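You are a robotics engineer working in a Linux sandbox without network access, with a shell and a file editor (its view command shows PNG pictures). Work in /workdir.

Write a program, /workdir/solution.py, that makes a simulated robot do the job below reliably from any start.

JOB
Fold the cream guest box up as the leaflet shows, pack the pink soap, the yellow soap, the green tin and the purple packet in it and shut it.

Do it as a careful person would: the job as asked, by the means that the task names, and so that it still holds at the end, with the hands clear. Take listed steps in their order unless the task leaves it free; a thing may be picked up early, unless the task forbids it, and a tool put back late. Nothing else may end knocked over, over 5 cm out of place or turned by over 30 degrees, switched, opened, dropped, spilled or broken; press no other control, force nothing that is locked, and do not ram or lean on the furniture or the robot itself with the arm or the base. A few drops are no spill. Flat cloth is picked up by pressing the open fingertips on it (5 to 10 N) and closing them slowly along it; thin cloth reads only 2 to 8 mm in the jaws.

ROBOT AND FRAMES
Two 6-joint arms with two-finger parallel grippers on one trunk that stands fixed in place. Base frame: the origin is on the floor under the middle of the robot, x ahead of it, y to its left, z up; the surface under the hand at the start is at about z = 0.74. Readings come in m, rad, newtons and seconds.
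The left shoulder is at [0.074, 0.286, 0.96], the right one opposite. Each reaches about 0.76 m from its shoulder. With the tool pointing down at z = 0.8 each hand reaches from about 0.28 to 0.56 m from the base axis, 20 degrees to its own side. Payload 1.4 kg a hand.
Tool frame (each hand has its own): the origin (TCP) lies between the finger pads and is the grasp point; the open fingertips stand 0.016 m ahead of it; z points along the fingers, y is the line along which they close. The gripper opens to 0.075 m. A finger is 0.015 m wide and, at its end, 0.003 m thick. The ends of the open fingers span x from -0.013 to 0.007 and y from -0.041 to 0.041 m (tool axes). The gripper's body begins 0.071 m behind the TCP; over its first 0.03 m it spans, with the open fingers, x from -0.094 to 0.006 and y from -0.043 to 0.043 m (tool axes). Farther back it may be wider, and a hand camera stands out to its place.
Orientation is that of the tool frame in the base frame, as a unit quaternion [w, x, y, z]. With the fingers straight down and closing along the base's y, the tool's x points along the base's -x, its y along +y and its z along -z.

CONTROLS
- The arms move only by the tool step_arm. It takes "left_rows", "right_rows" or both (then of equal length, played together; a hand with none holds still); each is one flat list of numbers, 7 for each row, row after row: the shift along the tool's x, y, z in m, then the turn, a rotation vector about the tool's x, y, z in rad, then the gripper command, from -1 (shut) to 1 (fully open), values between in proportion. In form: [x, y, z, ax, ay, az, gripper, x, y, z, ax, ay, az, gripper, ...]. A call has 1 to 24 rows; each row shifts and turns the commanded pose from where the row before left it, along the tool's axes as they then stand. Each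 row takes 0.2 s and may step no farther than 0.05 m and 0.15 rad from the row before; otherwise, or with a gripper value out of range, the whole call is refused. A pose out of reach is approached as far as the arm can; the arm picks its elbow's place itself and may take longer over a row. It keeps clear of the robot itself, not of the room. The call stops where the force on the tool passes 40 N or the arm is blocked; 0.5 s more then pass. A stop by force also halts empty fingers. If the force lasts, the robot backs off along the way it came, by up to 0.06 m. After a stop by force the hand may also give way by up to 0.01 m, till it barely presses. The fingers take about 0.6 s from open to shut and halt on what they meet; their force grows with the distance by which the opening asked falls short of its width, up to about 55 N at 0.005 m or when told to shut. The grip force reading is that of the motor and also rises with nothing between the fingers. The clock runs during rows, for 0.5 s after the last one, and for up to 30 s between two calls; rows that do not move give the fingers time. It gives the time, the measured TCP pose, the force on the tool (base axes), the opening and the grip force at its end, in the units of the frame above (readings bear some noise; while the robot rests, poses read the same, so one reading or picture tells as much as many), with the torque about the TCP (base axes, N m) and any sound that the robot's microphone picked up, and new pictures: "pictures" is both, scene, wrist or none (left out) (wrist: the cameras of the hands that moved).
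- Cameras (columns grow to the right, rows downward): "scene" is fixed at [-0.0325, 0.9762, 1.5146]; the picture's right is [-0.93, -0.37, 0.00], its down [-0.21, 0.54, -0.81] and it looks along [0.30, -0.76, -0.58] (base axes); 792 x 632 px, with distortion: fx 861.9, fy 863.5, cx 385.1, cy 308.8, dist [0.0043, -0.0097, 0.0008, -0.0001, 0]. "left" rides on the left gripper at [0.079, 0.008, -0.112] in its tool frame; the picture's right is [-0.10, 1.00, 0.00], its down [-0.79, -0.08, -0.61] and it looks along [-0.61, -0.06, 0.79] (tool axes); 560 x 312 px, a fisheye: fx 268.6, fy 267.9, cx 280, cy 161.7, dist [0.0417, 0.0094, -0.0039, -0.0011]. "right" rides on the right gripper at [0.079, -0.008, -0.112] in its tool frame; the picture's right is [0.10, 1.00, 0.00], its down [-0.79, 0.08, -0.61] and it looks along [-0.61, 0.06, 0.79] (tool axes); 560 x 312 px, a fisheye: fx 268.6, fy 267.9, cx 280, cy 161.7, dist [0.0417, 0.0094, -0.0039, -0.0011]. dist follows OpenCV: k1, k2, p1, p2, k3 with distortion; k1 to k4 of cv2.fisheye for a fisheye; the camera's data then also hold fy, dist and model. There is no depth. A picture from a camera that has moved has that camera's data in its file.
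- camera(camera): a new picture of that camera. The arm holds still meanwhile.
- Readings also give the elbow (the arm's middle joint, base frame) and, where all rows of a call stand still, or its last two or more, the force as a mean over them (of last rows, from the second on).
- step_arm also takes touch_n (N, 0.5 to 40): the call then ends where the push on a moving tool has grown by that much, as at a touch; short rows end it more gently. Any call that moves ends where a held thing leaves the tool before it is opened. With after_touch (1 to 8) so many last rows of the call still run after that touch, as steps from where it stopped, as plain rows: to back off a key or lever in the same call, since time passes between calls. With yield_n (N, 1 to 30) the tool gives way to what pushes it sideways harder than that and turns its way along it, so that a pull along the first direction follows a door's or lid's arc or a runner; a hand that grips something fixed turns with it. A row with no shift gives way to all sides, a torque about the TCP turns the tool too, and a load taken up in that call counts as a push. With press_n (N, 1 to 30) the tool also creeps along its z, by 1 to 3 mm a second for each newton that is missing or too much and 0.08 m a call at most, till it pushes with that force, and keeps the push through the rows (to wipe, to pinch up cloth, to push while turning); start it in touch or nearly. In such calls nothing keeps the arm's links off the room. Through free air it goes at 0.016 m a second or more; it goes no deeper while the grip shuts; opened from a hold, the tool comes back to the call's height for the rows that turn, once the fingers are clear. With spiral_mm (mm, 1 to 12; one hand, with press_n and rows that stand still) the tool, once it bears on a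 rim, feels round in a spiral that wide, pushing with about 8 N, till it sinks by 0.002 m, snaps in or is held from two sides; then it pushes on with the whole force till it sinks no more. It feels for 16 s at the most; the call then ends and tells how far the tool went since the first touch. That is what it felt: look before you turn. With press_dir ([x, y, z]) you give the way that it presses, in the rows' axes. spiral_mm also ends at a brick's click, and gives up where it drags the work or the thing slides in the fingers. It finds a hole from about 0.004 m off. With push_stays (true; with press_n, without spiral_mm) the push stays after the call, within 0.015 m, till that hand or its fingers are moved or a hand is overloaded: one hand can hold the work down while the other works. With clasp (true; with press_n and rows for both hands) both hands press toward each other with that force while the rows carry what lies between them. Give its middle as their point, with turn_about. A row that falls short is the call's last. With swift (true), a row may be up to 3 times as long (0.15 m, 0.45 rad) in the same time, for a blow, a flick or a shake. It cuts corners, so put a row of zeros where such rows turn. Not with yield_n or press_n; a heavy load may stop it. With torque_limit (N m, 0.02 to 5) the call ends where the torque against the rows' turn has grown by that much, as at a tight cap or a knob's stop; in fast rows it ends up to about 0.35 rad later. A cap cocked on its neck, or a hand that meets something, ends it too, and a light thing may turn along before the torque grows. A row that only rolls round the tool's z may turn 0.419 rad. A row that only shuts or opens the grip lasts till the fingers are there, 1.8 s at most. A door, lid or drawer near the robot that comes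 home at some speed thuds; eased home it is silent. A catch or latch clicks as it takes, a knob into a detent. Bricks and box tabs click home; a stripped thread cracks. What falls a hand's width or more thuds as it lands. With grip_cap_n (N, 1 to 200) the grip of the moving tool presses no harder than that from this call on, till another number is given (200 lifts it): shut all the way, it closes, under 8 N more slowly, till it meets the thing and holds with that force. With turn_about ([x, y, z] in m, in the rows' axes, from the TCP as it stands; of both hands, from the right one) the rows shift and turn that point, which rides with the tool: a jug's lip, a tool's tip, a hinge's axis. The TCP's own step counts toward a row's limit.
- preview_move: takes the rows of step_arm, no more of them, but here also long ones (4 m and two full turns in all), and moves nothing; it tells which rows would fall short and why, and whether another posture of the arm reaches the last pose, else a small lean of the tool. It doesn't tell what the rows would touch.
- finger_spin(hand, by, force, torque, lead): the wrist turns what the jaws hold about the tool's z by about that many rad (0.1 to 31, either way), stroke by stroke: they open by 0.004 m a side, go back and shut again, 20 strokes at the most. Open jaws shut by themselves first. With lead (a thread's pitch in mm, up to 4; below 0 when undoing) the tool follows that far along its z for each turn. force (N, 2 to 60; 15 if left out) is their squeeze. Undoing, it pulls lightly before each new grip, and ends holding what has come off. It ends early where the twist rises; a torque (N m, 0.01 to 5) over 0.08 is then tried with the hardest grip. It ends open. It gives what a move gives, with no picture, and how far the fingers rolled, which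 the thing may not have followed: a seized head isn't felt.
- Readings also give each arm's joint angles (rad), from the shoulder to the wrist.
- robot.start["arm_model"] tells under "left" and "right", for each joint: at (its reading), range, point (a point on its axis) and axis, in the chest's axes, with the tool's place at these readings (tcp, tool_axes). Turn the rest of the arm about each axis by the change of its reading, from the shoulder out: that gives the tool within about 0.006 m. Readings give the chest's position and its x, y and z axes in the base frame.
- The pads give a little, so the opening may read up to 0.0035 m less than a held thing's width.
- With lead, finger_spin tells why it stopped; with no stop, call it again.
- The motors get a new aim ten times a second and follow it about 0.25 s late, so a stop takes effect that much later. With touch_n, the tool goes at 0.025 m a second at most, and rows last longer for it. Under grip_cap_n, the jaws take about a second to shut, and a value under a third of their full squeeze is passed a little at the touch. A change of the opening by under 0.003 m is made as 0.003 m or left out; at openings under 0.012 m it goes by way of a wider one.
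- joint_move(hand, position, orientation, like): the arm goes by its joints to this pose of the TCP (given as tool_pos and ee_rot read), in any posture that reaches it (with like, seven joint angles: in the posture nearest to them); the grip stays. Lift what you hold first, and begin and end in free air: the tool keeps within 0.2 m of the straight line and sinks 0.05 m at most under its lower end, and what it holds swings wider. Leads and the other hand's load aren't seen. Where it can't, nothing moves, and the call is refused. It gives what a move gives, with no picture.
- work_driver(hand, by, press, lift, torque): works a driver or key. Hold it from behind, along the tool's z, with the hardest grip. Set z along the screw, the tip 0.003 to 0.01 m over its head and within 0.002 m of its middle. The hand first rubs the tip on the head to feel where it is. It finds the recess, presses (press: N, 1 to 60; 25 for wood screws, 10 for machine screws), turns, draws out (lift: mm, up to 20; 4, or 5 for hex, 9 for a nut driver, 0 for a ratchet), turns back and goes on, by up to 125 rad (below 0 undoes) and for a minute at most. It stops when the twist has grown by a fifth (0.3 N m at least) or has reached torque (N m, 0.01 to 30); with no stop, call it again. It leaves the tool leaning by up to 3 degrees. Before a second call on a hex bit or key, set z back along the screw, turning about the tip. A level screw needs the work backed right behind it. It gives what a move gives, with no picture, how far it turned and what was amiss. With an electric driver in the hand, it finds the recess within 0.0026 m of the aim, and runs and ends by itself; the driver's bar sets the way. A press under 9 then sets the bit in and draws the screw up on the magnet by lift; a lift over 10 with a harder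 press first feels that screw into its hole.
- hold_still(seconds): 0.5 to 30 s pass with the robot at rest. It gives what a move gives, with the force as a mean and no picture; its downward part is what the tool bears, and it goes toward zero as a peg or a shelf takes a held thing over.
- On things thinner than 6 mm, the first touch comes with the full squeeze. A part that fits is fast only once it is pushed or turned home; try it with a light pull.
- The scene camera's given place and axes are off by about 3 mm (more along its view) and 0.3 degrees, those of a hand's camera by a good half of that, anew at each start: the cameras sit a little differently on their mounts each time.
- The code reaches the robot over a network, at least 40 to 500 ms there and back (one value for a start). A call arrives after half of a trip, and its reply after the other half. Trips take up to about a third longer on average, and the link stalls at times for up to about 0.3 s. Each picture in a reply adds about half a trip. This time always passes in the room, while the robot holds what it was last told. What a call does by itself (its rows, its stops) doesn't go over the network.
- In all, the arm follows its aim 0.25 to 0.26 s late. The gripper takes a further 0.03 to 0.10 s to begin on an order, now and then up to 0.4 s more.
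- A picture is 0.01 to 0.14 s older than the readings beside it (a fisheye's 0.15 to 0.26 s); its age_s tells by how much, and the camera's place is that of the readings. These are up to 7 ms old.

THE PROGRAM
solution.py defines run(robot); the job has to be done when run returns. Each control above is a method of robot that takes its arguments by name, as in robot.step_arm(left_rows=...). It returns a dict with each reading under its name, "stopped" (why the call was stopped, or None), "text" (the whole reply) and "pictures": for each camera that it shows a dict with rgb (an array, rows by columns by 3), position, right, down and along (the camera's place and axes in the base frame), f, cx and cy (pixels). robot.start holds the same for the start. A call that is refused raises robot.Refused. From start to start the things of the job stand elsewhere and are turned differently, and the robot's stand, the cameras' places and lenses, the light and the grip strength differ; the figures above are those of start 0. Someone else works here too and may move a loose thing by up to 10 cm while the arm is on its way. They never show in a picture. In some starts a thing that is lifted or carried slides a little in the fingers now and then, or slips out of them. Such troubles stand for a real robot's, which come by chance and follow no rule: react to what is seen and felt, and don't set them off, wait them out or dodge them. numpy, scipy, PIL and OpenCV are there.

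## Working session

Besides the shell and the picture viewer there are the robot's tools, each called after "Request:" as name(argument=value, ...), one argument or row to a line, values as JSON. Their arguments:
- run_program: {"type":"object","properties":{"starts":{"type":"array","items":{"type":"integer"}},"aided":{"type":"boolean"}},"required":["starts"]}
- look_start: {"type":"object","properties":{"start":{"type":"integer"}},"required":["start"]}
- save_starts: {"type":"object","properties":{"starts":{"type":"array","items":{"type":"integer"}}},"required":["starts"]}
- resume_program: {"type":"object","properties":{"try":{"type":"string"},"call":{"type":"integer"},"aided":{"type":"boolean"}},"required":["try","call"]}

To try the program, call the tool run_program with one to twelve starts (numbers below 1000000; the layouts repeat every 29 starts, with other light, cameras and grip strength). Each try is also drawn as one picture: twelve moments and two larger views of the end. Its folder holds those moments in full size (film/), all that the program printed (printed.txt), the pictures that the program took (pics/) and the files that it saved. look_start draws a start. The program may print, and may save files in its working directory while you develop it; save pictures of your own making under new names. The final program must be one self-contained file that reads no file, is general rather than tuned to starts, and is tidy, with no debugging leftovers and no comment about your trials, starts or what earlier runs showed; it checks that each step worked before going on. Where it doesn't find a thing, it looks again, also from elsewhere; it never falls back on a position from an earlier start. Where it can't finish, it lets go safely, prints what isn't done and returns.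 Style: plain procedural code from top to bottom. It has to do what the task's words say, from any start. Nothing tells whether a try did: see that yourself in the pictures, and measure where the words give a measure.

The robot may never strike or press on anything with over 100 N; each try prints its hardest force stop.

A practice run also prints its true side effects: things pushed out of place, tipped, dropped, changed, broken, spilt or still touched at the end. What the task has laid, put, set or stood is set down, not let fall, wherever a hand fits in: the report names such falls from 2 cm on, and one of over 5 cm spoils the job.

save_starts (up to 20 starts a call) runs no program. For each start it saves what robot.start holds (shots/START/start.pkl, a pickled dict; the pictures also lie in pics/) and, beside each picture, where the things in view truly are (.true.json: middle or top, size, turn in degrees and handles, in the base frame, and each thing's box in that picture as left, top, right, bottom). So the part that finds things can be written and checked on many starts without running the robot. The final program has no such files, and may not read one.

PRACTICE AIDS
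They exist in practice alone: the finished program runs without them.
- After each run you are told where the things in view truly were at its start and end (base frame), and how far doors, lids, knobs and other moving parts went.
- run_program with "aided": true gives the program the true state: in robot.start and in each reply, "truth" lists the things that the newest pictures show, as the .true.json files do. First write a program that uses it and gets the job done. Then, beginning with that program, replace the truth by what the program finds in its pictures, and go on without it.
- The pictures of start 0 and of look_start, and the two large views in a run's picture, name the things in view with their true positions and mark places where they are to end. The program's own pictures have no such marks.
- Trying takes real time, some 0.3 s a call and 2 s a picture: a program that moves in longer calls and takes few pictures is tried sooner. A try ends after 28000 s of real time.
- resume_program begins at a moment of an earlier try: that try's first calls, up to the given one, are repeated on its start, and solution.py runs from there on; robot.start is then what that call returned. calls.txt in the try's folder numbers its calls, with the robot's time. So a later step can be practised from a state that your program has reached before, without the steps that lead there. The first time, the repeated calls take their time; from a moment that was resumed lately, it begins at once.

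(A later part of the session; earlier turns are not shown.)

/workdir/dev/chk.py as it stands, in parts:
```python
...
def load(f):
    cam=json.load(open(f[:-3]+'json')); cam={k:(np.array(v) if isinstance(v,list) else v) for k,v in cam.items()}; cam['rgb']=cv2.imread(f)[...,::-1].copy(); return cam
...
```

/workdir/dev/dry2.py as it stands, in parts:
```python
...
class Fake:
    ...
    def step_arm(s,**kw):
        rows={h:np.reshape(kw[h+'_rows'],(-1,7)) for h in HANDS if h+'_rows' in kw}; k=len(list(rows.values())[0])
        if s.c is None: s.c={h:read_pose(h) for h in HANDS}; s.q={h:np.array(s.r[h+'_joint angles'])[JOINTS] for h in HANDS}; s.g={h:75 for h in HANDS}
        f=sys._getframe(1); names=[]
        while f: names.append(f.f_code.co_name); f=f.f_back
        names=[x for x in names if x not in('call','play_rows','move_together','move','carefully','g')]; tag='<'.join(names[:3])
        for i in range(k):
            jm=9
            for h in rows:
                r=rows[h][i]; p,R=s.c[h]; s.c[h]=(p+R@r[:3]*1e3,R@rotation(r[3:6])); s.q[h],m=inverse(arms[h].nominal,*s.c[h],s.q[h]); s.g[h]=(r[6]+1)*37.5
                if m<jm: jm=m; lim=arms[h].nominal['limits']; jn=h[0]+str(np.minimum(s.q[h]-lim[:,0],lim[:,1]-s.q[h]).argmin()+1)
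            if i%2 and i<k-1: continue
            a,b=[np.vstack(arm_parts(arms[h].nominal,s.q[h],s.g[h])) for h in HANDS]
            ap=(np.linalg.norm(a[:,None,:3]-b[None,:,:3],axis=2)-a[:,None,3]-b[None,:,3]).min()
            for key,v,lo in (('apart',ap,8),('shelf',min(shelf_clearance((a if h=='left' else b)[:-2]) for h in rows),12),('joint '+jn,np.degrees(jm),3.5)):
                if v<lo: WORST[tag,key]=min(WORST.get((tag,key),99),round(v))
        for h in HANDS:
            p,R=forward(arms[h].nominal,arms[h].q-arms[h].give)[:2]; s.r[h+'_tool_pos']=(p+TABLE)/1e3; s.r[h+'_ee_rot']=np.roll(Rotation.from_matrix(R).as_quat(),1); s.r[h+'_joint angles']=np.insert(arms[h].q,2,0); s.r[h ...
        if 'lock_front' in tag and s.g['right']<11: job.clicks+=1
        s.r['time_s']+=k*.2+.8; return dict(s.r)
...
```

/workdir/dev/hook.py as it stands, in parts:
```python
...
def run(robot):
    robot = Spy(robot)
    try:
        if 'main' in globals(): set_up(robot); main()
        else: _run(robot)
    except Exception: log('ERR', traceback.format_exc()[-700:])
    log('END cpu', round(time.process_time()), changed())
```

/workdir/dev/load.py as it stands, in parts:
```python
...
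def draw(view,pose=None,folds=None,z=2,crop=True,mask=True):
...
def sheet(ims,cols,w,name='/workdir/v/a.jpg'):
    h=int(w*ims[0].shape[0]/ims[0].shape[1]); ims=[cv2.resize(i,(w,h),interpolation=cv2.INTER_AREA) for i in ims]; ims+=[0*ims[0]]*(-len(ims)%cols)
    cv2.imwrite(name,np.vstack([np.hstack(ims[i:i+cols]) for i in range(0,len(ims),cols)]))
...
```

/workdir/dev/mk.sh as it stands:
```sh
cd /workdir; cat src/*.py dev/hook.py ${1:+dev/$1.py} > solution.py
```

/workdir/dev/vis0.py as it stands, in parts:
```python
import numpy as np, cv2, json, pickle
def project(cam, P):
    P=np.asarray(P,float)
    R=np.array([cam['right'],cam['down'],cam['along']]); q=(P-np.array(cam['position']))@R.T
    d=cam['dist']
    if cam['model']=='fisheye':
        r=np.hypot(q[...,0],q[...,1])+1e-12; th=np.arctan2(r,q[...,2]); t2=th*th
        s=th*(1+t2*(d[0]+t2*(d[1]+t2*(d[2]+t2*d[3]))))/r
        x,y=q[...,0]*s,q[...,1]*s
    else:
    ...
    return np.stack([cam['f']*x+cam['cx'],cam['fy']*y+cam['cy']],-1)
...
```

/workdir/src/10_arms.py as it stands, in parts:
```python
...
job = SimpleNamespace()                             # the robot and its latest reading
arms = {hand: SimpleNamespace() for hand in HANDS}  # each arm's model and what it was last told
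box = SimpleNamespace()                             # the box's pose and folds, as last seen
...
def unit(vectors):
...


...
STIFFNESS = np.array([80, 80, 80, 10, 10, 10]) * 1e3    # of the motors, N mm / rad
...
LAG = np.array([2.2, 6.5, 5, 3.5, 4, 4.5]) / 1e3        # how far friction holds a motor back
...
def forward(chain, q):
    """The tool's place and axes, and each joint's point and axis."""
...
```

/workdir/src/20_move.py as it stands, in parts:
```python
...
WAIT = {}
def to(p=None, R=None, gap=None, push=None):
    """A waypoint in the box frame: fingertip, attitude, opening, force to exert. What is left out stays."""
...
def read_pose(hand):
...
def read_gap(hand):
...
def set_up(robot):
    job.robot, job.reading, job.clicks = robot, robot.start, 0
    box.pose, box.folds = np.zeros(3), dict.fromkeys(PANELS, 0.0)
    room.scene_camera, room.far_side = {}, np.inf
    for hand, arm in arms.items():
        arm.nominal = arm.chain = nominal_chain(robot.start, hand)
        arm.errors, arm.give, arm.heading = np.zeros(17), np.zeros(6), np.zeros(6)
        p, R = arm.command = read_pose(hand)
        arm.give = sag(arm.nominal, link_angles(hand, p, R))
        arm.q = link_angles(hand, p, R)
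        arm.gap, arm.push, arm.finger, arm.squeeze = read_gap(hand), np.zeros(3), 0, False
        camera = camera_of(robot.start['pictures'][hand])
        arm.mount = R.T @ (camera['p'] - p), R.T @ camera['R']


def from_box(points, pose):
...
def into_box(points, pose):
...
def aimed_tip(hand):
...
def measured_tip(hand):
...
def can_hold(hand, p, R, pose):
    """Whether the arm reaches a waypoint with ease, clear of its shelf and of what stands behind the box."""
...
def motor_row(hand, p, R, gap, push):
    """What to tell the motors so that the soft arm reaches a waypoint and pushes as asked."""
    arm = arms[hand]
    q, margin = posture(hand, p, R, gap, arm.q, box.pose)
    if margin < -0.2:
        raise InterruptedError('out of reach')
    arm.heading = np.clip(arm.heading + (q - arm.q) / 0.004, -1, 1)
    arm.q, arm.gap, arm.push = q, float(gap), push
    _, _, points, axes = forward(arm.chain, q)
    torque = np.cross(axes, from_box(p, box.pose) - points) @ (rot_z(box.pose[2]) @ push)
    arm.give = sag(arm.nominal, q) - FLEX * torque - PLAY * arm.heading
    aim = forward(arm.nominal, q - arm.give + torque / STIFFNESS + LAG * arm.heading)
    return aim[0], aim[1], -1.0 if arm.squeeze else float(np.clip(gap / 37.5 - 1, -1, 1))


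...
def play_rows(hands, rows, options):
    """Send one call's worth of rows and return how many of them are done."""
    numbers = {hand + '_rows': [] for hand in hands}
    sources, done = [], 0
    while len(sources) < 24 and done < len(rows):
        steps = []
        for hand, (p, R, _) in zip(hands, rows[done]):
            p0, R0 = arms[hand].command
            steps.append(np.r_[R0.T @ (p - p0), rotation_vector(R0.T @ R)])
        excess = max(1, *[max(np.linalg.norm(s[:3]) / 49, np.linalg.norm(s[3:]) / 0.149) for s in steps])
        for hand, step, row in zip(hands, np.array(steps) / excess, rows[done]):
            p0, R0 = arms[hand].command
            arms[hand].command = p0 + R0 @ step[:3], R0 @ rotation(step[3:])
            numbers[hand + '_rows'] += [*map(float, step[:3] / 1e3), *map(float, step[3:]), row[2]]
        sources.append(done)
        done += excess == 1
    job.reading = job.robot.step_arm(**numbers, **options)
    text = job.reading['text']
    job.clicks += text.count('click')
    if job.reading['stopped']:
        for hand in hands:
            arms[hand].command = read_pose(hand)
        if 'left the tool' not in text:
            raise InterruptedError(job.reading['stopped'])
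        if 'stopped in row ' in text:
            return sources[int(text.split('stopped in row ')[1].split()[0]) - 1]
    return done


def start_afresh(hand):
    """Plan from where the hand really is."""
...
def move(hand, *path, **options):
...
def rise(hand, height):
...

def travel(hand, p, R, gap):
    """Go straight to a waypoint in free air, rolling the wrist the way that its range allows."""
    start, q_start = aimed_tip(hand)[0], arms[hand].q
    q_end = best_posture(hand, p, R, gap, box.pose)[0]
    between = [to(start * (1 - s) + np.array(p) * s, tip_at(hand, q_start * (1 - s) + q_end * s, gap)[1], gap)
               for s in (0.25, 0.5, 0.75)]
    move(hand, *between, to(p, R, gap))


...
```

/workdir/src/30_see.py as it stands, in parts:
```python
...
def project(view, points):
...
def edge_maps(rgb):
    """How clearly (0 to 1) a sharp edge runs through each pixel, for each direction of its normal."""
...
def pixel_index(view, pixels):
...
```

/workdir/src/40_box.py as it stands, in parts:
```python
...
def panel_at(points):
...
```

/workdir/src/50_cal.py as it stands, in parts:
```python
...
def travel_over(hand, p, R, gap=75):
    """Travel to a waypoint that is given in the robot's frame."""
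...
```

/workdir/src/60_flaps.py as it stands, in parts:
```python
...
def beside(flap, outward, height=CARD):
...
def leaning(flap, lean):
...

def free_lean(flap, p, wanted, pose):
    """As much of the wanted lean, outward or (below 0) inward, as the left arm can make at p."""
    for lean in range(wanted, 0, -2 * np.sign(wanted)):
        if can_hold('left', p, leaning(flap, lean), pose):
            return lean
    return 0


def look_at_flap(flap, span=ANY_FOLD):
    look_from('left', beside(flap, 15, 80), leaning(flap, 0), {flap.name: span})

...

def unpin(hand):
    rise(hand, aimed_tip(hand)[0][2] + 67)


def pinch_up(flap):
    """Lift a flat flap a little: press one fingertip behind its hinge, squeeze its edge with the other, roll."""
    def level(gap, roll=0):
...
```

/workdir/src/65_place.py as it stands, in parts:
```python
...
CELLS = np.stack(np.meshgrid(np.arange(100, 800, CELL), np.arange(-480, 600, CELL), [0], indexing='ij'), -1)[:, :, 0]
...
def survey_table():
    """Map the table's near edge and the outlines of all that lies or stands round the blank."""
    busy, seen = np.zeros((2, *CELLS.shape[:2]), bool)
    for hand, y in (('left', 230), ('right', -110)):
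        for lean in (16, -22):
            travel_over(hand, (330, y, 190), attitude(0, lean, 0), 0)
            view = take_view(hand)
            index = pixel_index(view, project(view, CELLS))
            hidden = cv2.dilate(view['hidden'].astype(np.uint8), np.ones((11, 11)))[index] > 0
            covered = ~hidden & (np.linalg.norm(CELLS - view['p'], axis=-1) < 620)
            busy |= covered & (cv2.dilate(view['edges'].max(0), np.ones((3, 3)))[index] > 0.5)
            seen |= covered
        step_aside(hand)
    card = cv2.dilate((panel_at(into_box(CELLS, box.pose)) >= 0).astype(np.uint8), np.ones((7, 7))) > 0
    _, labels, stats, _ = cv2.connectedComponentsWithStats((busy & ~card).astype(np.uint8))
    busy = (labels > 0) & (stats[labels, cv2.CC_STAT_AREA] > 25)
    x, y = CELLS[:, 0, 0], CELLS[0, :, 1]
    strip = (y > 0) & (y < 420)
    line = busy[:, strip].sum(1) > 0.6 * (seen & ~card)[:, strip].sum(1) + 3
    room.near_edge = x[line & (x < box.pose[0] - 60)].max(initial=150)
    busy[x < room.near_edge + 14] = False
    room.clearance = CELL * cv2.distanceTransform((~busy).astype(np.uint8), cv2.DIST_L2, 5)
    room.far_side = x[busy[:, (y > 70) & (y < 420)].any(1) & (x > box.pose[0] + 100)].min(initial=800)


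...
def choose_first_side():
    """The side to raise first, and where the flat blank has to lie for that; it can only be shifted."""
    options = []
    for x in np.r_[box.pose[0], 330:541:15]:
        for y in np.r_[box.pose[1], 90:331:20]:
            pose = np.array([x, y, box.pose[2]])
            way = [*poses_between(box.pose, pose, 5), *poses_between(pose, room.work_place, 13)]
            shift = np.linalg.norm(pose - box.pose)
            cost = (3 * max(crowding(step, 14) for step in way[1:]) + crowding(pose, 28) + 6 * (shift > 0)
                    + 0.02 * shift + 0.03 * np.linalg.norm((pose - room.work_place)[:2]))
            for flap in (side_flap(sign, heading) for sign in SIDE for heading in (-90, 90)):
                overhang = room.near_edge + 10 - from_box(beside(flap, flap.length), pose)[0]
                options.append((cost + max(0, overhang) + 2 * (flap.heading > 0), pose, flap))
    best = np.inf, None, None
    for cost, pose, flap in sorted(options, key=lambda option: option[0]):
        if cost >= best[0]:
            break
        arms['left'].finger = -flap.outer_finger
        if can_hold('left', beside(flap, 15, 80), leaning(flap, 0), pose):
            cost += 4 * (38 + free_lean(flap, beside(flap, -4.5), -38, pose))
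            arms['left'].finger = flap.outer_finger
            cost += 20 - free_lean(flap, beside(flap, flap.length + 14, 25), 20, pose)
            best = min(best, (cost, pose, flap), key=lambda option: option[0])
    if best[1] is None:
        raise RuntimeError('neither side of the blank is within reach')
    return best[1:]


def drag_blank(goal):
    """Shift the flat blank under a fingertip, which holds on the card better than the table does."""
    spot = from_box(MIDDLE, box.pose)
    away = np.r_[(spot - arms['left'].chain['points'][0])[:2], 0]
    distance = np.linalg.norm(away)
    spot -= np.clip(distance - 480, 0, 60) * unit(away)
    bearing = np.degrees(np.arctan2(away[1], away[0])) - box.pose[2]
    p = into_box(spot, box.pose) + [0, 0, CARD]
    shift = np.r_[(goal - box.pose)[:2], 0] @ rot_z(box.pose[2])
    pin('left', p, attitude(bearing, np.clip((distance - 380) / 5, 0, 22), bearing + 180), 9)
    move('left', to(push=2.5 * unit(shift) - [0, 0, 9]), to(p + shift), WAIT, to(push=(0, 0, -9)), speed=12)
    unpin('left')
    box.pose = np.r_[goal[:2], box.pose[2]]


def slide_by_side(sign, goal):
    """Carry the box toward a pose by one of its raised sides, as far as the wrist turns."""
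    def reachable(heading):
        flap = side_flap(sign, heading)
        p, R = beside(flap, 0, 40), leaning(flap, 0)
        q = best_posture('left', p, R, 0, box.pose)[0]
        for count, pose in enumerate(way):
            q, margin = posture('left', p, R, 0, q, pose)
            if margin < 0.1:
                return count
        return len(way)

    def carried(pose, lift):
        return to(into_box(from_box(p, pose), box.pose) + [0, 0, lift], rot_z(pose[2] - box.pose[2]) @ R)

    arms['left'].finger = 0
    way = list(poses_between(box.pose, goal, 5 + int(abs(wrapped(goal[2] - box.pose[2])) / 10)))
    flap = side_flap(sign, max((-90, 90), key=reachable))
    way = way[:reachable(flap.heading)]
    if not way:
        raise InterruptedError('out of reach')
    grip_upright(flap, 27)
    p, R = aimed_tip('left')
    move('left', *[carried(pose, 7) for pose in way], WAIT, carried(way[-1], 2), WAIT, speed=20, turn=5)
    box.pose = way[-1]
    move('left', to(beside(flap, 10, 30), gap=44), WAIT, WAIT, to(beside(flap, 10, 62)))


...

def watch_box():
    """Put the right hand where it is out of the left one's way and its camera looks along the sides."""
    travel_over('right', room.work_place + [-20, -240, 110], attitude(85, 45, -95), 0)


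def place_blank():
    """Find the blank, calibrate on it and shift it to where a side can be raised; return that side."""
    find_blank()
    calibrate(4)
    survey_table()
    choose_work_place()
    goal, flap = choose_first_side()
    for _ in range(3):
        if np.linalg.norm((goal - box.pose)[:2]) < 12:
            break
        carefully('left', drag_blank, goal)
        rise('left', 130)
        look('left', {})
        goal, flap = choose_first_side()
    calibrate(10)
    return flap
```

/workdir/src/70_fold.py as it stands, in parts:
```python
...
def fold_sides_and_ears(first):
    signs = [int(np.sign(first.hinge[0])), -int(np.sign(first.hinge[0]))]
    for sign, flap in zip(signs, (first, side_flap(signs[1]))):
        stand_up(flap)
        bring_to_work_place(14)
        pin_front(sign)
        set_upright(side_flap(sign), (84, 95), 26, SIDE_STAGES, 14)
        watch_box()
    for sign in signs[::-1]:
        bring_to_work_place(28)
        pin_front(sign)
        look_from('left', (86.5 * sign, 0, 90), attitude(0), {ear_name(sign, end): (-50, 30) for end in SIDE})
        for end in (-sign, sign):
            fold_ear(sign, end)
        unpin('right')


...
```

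View /workdir/runs/056_start39/film.png

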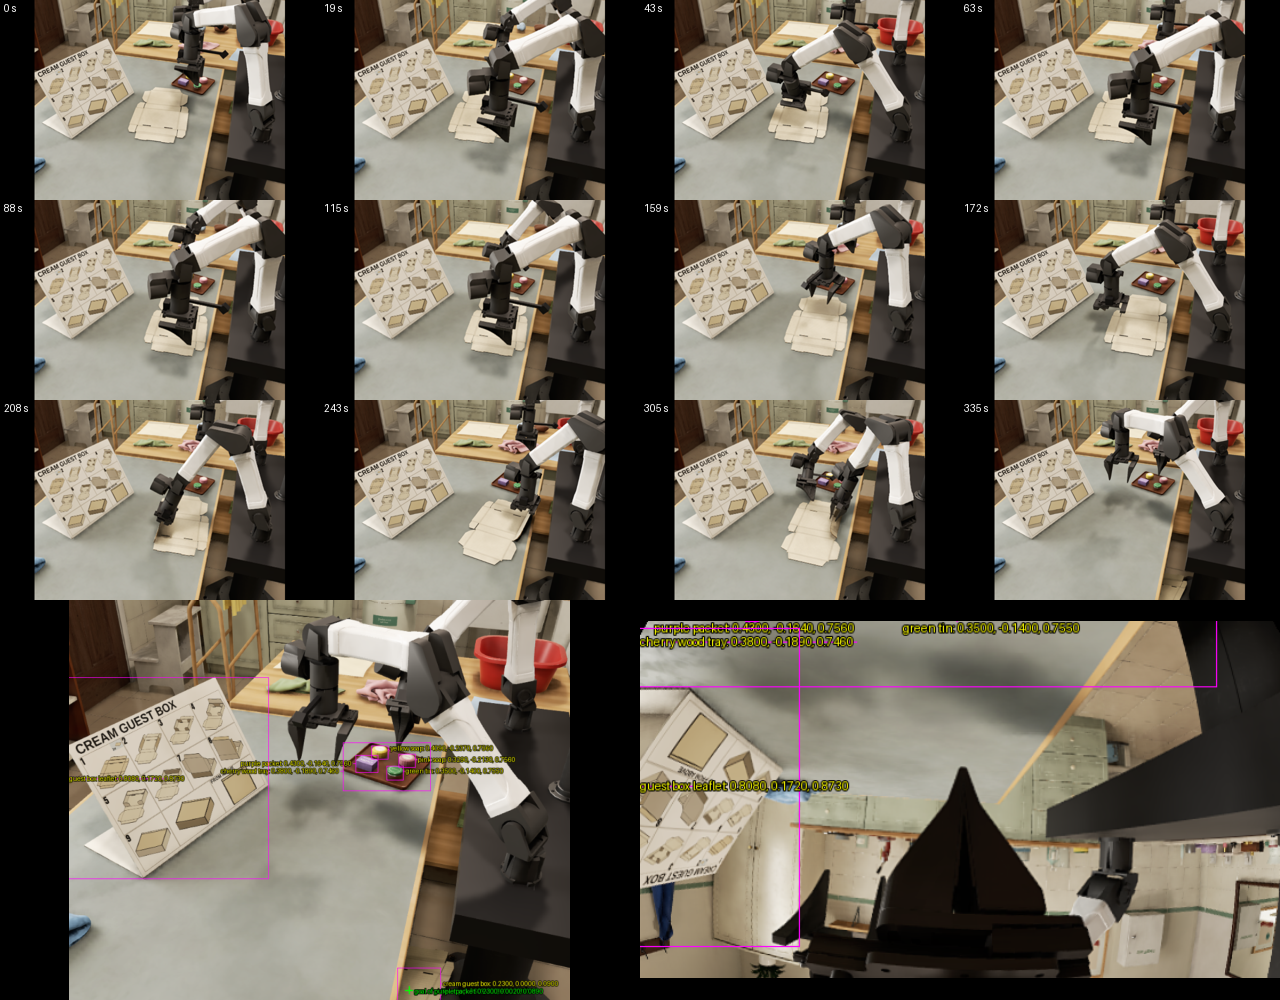

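```bash
cd /workdir; grep -h '!!' runs/056_start29/log.txt runs/056_start39/log.txt; grep -n "" runs/056_start39/calls.txt | sed -n '136,150p' | cut -c1-200; sed -n '/LOOK1 /,/LOOK4 /p' runs/056_start31/log.txt | cut -c1-130; cat > /tmp/t.py <<'E'
exec(open('/workdir/dev/load.py').read())
ims=[]
for s in (29,31,39):
    V,pose,cl=pickle.load(open(f'runs/056_start{s}/survey.pkl','rb'))
    ims+=[draw(v,z=1) for v in V[:3]]
    m=cv2.applyColorMap(np.clip(cl*4,0,255).astype(np.uint8),cv2.COLORMAP_VIRIDIS); m[panel_at(into_box(CELLS,pose))>=0]=200; ims.append(m[::-1,::-1])
sheet(ims,4,400)
E
python3 /tmp/t.py
```

```text
46    !! ['right hand out of reach, approached as far as the arm can: row 7 (row 7: joint 4 at its en']
317    !! ['heard: thud']
136:136 275.9 s camera
137:137 276.8 s camera
138:138 280.3 s step_arm
139:139 283.9 s step_arm
140:140 286.6 s step_arm
141:141 290.1 s step_arm
142:142 305.0 s hold_still
143:143 307.6 s step_arm
144:144 309.0 s step_arm
145:145 310.8 s step_arm
146:146 311.2 s camera
147:147 311.8 s camera
148:148 312.6 s camera
149:149 317.1 s step_arm
150:150 320.4 s step_arm
41 LOOK1 522,195,-12 e2.4,-0.2,-0.6 409/435 
41 CAL l n3 res0.36 r n4 res0.39 -1.8,-0.9,-0.6 1.4,0.9,-0.4
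41    !! ['left hand out of reach, approached as far as the arm can: row 7 (row 7: joint 4 at its end']
62 SURVEY 288 660
62 PLAN 522,195,-12 -> 330,270,-12 right side -90 work 375,145,0
85 . pin l:5.1,50.7,5.3 F-0,-1,3 g0.0/40  
86 . pin l:6.1,50.5,5.8 F-2,1,18 g0.0/41  
92 . drag_blan l:-145.3,78.3,5.1 F3,-1,10 g0.0/40 box-117,18,2 
95 LOOK2 407,242,-11 e-0.0,-2.1,0.6 70/280 302/314 
95 PLAN 407,242,-11 -> 420,270,-11 left side -90 work 375,145,0
125 . pin l:19.4,51.4,2.9 F-2,1,6 g0.0/41 box-0,-2,1 
127 . pin l:19.5,50.9,3.6 F0,4,21 g0.0/41 box0,-3,1 
129 . drag_blan l:19.1,54.3,3.4 F-0,-1,18 g0.0/40 box-0,-2,1 
132 LOOK3 406,245,-11 e1.6,-3.2,0.6 282/287 
132 PLAN 406,245,-11 -> 420,270,-11 left side -90 work 375,145,0
157 . pin l:20.0,49.1,2.9 F-2,1,5 g0.0/41 box2,-3,1 
159 . pin l:20.0,48.9,3.7 F-2,1,18 g0.0/41 box2,-3,1 
161 . drag_blan l:19.6,52.1,3.3 F-4,-3,18 g0.0/41 box1,-2,1 
164 LOOK4 407,247,-11 e0.8,-3.4,0.5 281/287 
```

View /workdir/v/a.jpg

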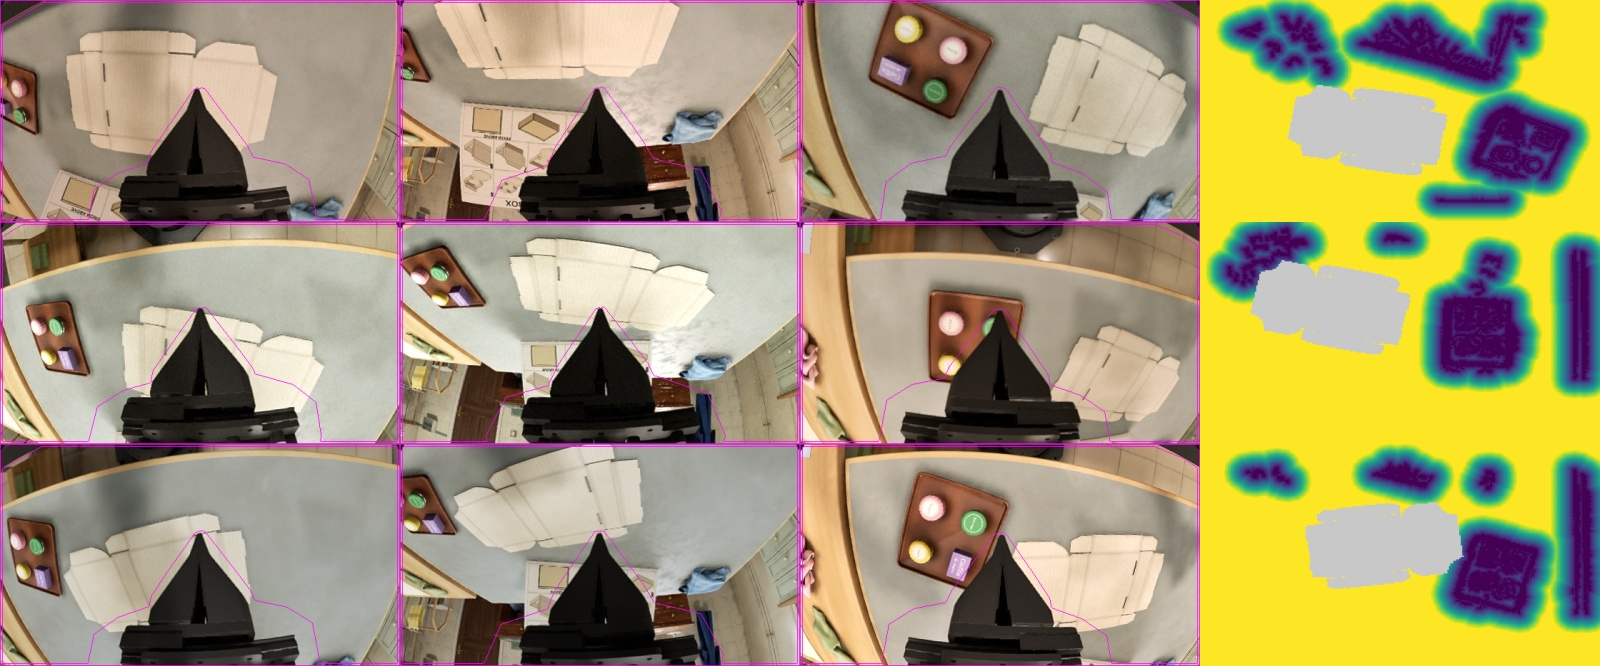

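```bash
cd /workdir; export OMP_NUM_THREADS=1 OPENBLAS_NUM_THREADS=1; sed "s/^            if i%2 and i<k-1: continue/            if 'watch_box' in names and s.r['time_s']<260: say(tag,s.c['right'][0],np.degrees(s.q['right']))\n            if i%2 and i<k-1: continue/" dev/dry2.py > /tmp/d.py; python3 /tmp/d.py 10 230 650 | head -24; ls runs/056_start39/film; grep -n "" runs/056_start39/calls.txt | sed -n '149,158p'; sed -n '/LOOK14/,/LOOK15/p' runs/056_start31/log.txt | cut -c1-130;  tail -12 runs/056_start31/calls.txt
```

```text
cal 3 4
35 PLAN 470,163,-173 -> 345,163,-173 left side -90 work 370,145,0
49 PLAN 345,163,-173 -> 345,163,-173 left side -90 work 370,145,0
rise<travel_over<watch_box [420.4 -38.  -51.4] [22.8 64.4 83.5 21.9 55.6 12.9]
rise<travel_over<watch_box [424.3 -32.2 -42.5] [22.8 63.7 83.1 21.6 54.  13.3]
rise<travel_over<watch_box [427.9 -26.7 -33.3] [22.8 63.  82.8 21.4 52.4 13.6]
rise<travel_over<watch_box [431.4 -21.3 -23.9] [22.8 62.3 82.5 21.2 50.9 14. ]
rise<travel_over<watch_box [434.6 -16.1 -14.3] [22.8 61.6 82.1 20.9 49.3 14.4]
rise<travel_over<watch_box [437.6 -11.1  -4.5] [22.8 61.  81.8 20.7 47.7 14.8]
rise<travel_over<watch_box [440.5  -6.3   5.4] [22.8 60.3 81.5 20.5 46.1 15.2]
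rise<travel_over<watch_box [443.1  -1.7  15.6] [22.8 59.6 81.1 20.2 44.6 15.6]
rise<travel_over<watch_box [443.2  -1.7  45.2] [22.8 55.5 81.5 23.8 44.6 15.6]
rise<travel_over<watch_box [445.5  -0.7  71.5] [22.8 52.5 80.6 27.2 44.6 15.6]
rise<travel_over<watch_box [445.6  -0.7  96.1] [22.8 49.7 79.5 30.9 44.6 15.6]
travel<travel_over<watch_box [437.2 -11.2  95.1] [22.6 46.4 84.6 28.9 45.6  9.2]
travel<travel_over<watch_box [429.8 -20.   98. ] [22.5 43.1 89.  27.4 46.1  3.4]
travel<travel_over<watch_box [422.4 -28.9 100.9] [22.3 39.7 93.3 25.9 46.5 -2.4]
travel<travel_over<watch_box [414.7 -37.5 103.8] [22.2 36.4 97.5 24.7 47.  -8.3]
travel<travel_over<watch_box [407.1 -46.2 106.6] [ 22.1  33.  101.6  23.4  47.5 -14.1]
travel<travel_over<watch_box [399.6 -55.1 109.4] [ 21.9  29.6 105.7  22.2  48.  -19.9]
travel<travel_over<watch_box [391.8 -63.6 112.3] [ 21.9  26.3 109.7  21.2  48.5 -25.7]
travel<travel_over<watch_box [383.9 -72.  115.1] [ 21.8  22.8 113.6  20.3  49.  -31.6]
travel<travel_over<watch_box [375.9 -80.4 117.9] [ 21.6  19.3 117.5  19.4  49.4 -37.5]
travel<travel_over<watch_box [368.  -88.8 120.7] [ 21.5  15.9 121.2  18.9  50.  -43.4]
00_0s.png
01_19s.png
02_43s.png
03_63s.png
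04_88s.png
05_115s.png
06_159s.png
07_172s.png
08_208s.png
09_243s.png
10_305s.png
11_335s.png
149:149 317.1 s step_arm
150:150 320.4 s step_arm
151:151 323.0 s step_arm
152:152 323.4 s camera
153:153 324.2 s camera
154:154 325.1 s camera
155:155 332.4 s step_arm
156:156 332.8 s camera
157:157 333.5 s camera
158:158 334.4 s camera
418 LOOK14 384,144,-0 e0.9,2.1,0.6 252/311  LS=88(86) lfe=0(-6) lbe=0(-6)
430 LOOK15 384,144,-0 e-109.2,-171.2,52.6 96/432 120/439  RS=0(1) lfe=0(-6)
177 415.6 s step_arm
178 416.8 s step_arm
179 418.4 s step_arm
180 418.8 s camera
181 419.3 s camera
182 420.0 s camera
183 424.4 s step_arm
184 427.6 s step_arm
185 430.1 s step_arm
186 430.4 s camera
187 430.9 s camera
188 431.6 s camera
```

```bash
cd /workdir; python3 - <<'E'
def sub(f,*pairs):
    s=open(f).read()
    for a,b in pairs:
        assert s.count(a)==1,(f,a,s.count(a)); s=s.replace(a,b)
    open(f,'w').write(s)
open('dev/ed.py','w').write('''def sub(f,*pairs):
    f='/workdir/'+f; s=open(f).read()
    for a,b in pairs:
        assert s.count(a)==1,(f,a,s.count(a)); s=s.replace(a,b)
    open(f,'w').write(s)
def redef(f,name,text):
    import re
    f='/workdir/'+f; s=open(f).read(); i=s.index('\\ndef '+name+'(')+1; m=re.compile(r'\\n\\n\\n(?=\\S)|\\n*\\Z').search(s,i)
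    open(f,'w').write(s[:i]+text.strip('\\n')+s[m.start():] if text else s[:i-3]+s[m.start():])
''')
exec(open('dev/ed.py').read())
sub('src/20_move.py',
("""    aim = forward(arm.nominal, q - arm.give + torque / STIFFNESS + LAG * arm.heading)
""","""    motors = q - arm.give + torque / STIFFNESS + LAG * arm.heading
    aim = forward(arm.nominal, np.clip(motors, *(arm.nominal['limits'] + [0.07, -0.07]).T))
"""),
("arm.gap, arm.push, arm.finger, arm.squeeze = read_gap(hand), np.zeros(3), 0, False","arm.gap, arm.push, arm.finger, arm.squeeze, arm.fell_short = read_gap(hand), np.zeros(3), 0, False, False"),
("""    job.clicks += text.count('click')
""","""    job.clicks += text.count('click')
    for hand in hands:
        arms[hand].fell_short |= f'{hand} hand out of reach' in text
"""),
("""    start, q_start = aimed_tip(hand)[0], arms[hand].q
""","""    if arms[hand].fell_short:
        renew_command(hand)
    start, q_start = aimed_tip(hand)[0], arms[hand].q
"""),
("def travel(",'''def renew_command(hand):
    """After a row has fallen short, the robot's commanded pose is unknown: set it to the measured one."""
    try:
        pose, now = read_pose(hand), job.reading
        job.reading = job.robot.joint_move(hand=hand, position=list(now[hand + '_tool_pos']),
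                                           orientation=list(now[hand + '_ee_rot']),
                                           like=list(now[hand + '_joint angles']))
    except job.robot.Refused:
        return
    arms[hand].command, arms[hand].fell_short = pose, False
    start_afresh(hand)


def catch_up(hand, tolerance):
    """Friction leaves the hand short of its aim: lead it on, level, till it is there."""
    goal = aimed_tip(hand)[0]
    for _ in range(3):
        missing = (goal - measured_tip(hand)) * [1, 1, 0]
        if np.linalg.norm(missing) < tolerance:
            return
        move(hand, to(aimed_tip(hand)[0] + missing), WAIT, speed=10)


def travel('''))
redef('src/60_flaps.py','unpin','''def unpin(hand):
    """Shut fingertips that have dug into the card may cling to it, so they open before they rise."""
    if arms[hand].push.any():
        move(hand, to(gap=14, push=(0, 0, -3)), WAIT, WAIT, WAIT)
        rise(hand, aimed_tip(hand)[0][2] + 67)
''')
redef('src/60_flaps.py','free_lean','''def free_lean(flap, p, wanted, pose):
    """As much of the wanted lean, outward or (below 0) inward, as the left arm can make at p."""
    if can_hold('left', p, leaning(flap, wanted), pose):
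        return wanted
    lean = 0
    for share in (1 / 2, 1 / 4, 1 / 8, 1 / 16):
        if can_hold('left', p, leaning(flap, lean + share * wanted), pose):
            lean += share * wanted
    return lean
''')
sub('src/70_fold.py',("""SIDE_STAGES, 14)
        watch_box()""","""SIDE_STAGES, 14)
        unpin('right')
        watch_box()"""),("""            watch_box()
            unpin('left')""","""            unpin('left')"""))
sub('src/65_place.py',("for lean in (16, -22):\n            travel_over(hand, (330, y, 190)","for x, lean in ((290, 8), (370, -32)):\n            travel_over(hand, (x, y, 190)"),
("""bearing + 180), 9)
    move('left', to(push=2.5 * unit(shift) - [0, 0, 9]), to(p + shift), WAIT, to(push=(0, 0, -9)), speed=12)
    unpin('left')
    box.pose = np.r_[goal[:2], box.pose[2]]""","""bearing + 180), 8)
    start = measured_tip('left')
    move('left', to(push=2.5 * unit(shift) - [0, 0, 8]), to(p + shift), WAIT, speed=12)
    catch_up('left', 5)
    box.pose = np.r_[from_box(measured_tip('left') - start, box.pose)[:2], box.pose[2]]
    move('left', to(p, push=(0, 0, -6)))
    unpin('left')"""),
("""    move('left', *[carried(pose, 7) for pose in way], WAIT, carried(way[-1], 2), WAIT, speed=20, turn=5)
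    box.pose = way[-1]
    move('left', to(beside(flap, 10, 30), gap=44), WAIT, WAIT, to(beside(flap, 10, 62)))""","""    move('left', *[carried(pose, 7) for pose in way], WAIT, speed=20, turn=5)
    catch_up('left', 3)
    box.pose = way[-1]
    move('left', to(aimed_tip('left')[0] - [0, 0, 5]), WAIT, to(gap=56), WAIT, WAIT, WAIT, to(beside(flap, 6, 62)))"""),
("(goal - box.pose)[:2]) < 12","(goal - box.pose)[:2]) < 16"))
sub('dev/hook.py',("traceback.format_exc()[-700:]","repr(sys.exc_info()[1]), [(f.name, f.lineno) for f in traceback.extract_tb(sys.exc_info()[2])][::-1]"))
E
cat > dev/sl.py <<'E'
"""show looks: python3 dev/sl.py run_start:n ..."""
exec(open('/workdir/dev/load.py').read())
ims=[]
for a in sys.argv[1:]:
    r,n=a.split(':'); d=pickle.load(open(f'/workdir/runs/{r}/look{int(n):02d}.pkl','rb'))
    ims+=[draw(dict(v,edges=edge_maps(v['rgb'])),*d['after']) for v in d['views']]
sheet(ims,3,560)
E
python3 dev/sl.py 056_start31:6 056_start31:9 056_start29:4; cp v/a.jpg v/b.jpg; cat > /tmp/t.py <<'E'
exec(open('/workdir/dev/load.py').read())
ims=[]
for s in (29,31,39):
  V,pose,cl=pickle.load(open(f'runs/056_start{s}/survey.pkl','rb'))
  for th in (.6,.7,.78):
    busy=np.zeros(CELLS.shape[:2],bool)
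    for view in V:
        index = pixel_index(view, project(view, CELLS)); hidden = cv2.dilate(view['hidden'].astype(np.uint8), np.ones((11, 11)))[index] > 0
        busy|=~hidden & (np.linalg.norm(CELLS - view['p'], axis=-1) < 620)&(cv2.dilate(edge_maps(view['rgb']).max(0), np.ones((3, 3)))[index] > th)
    m=np.dstack([busy*255]*3).astype(np.uint8); m[panel_at(into_box(CELLS,pose))>=0]=100; ims.append(m[::-1,::-1])
sheet(ims,3,300)
E
python3 /tmp/t.py
```

```text
(no output)
```

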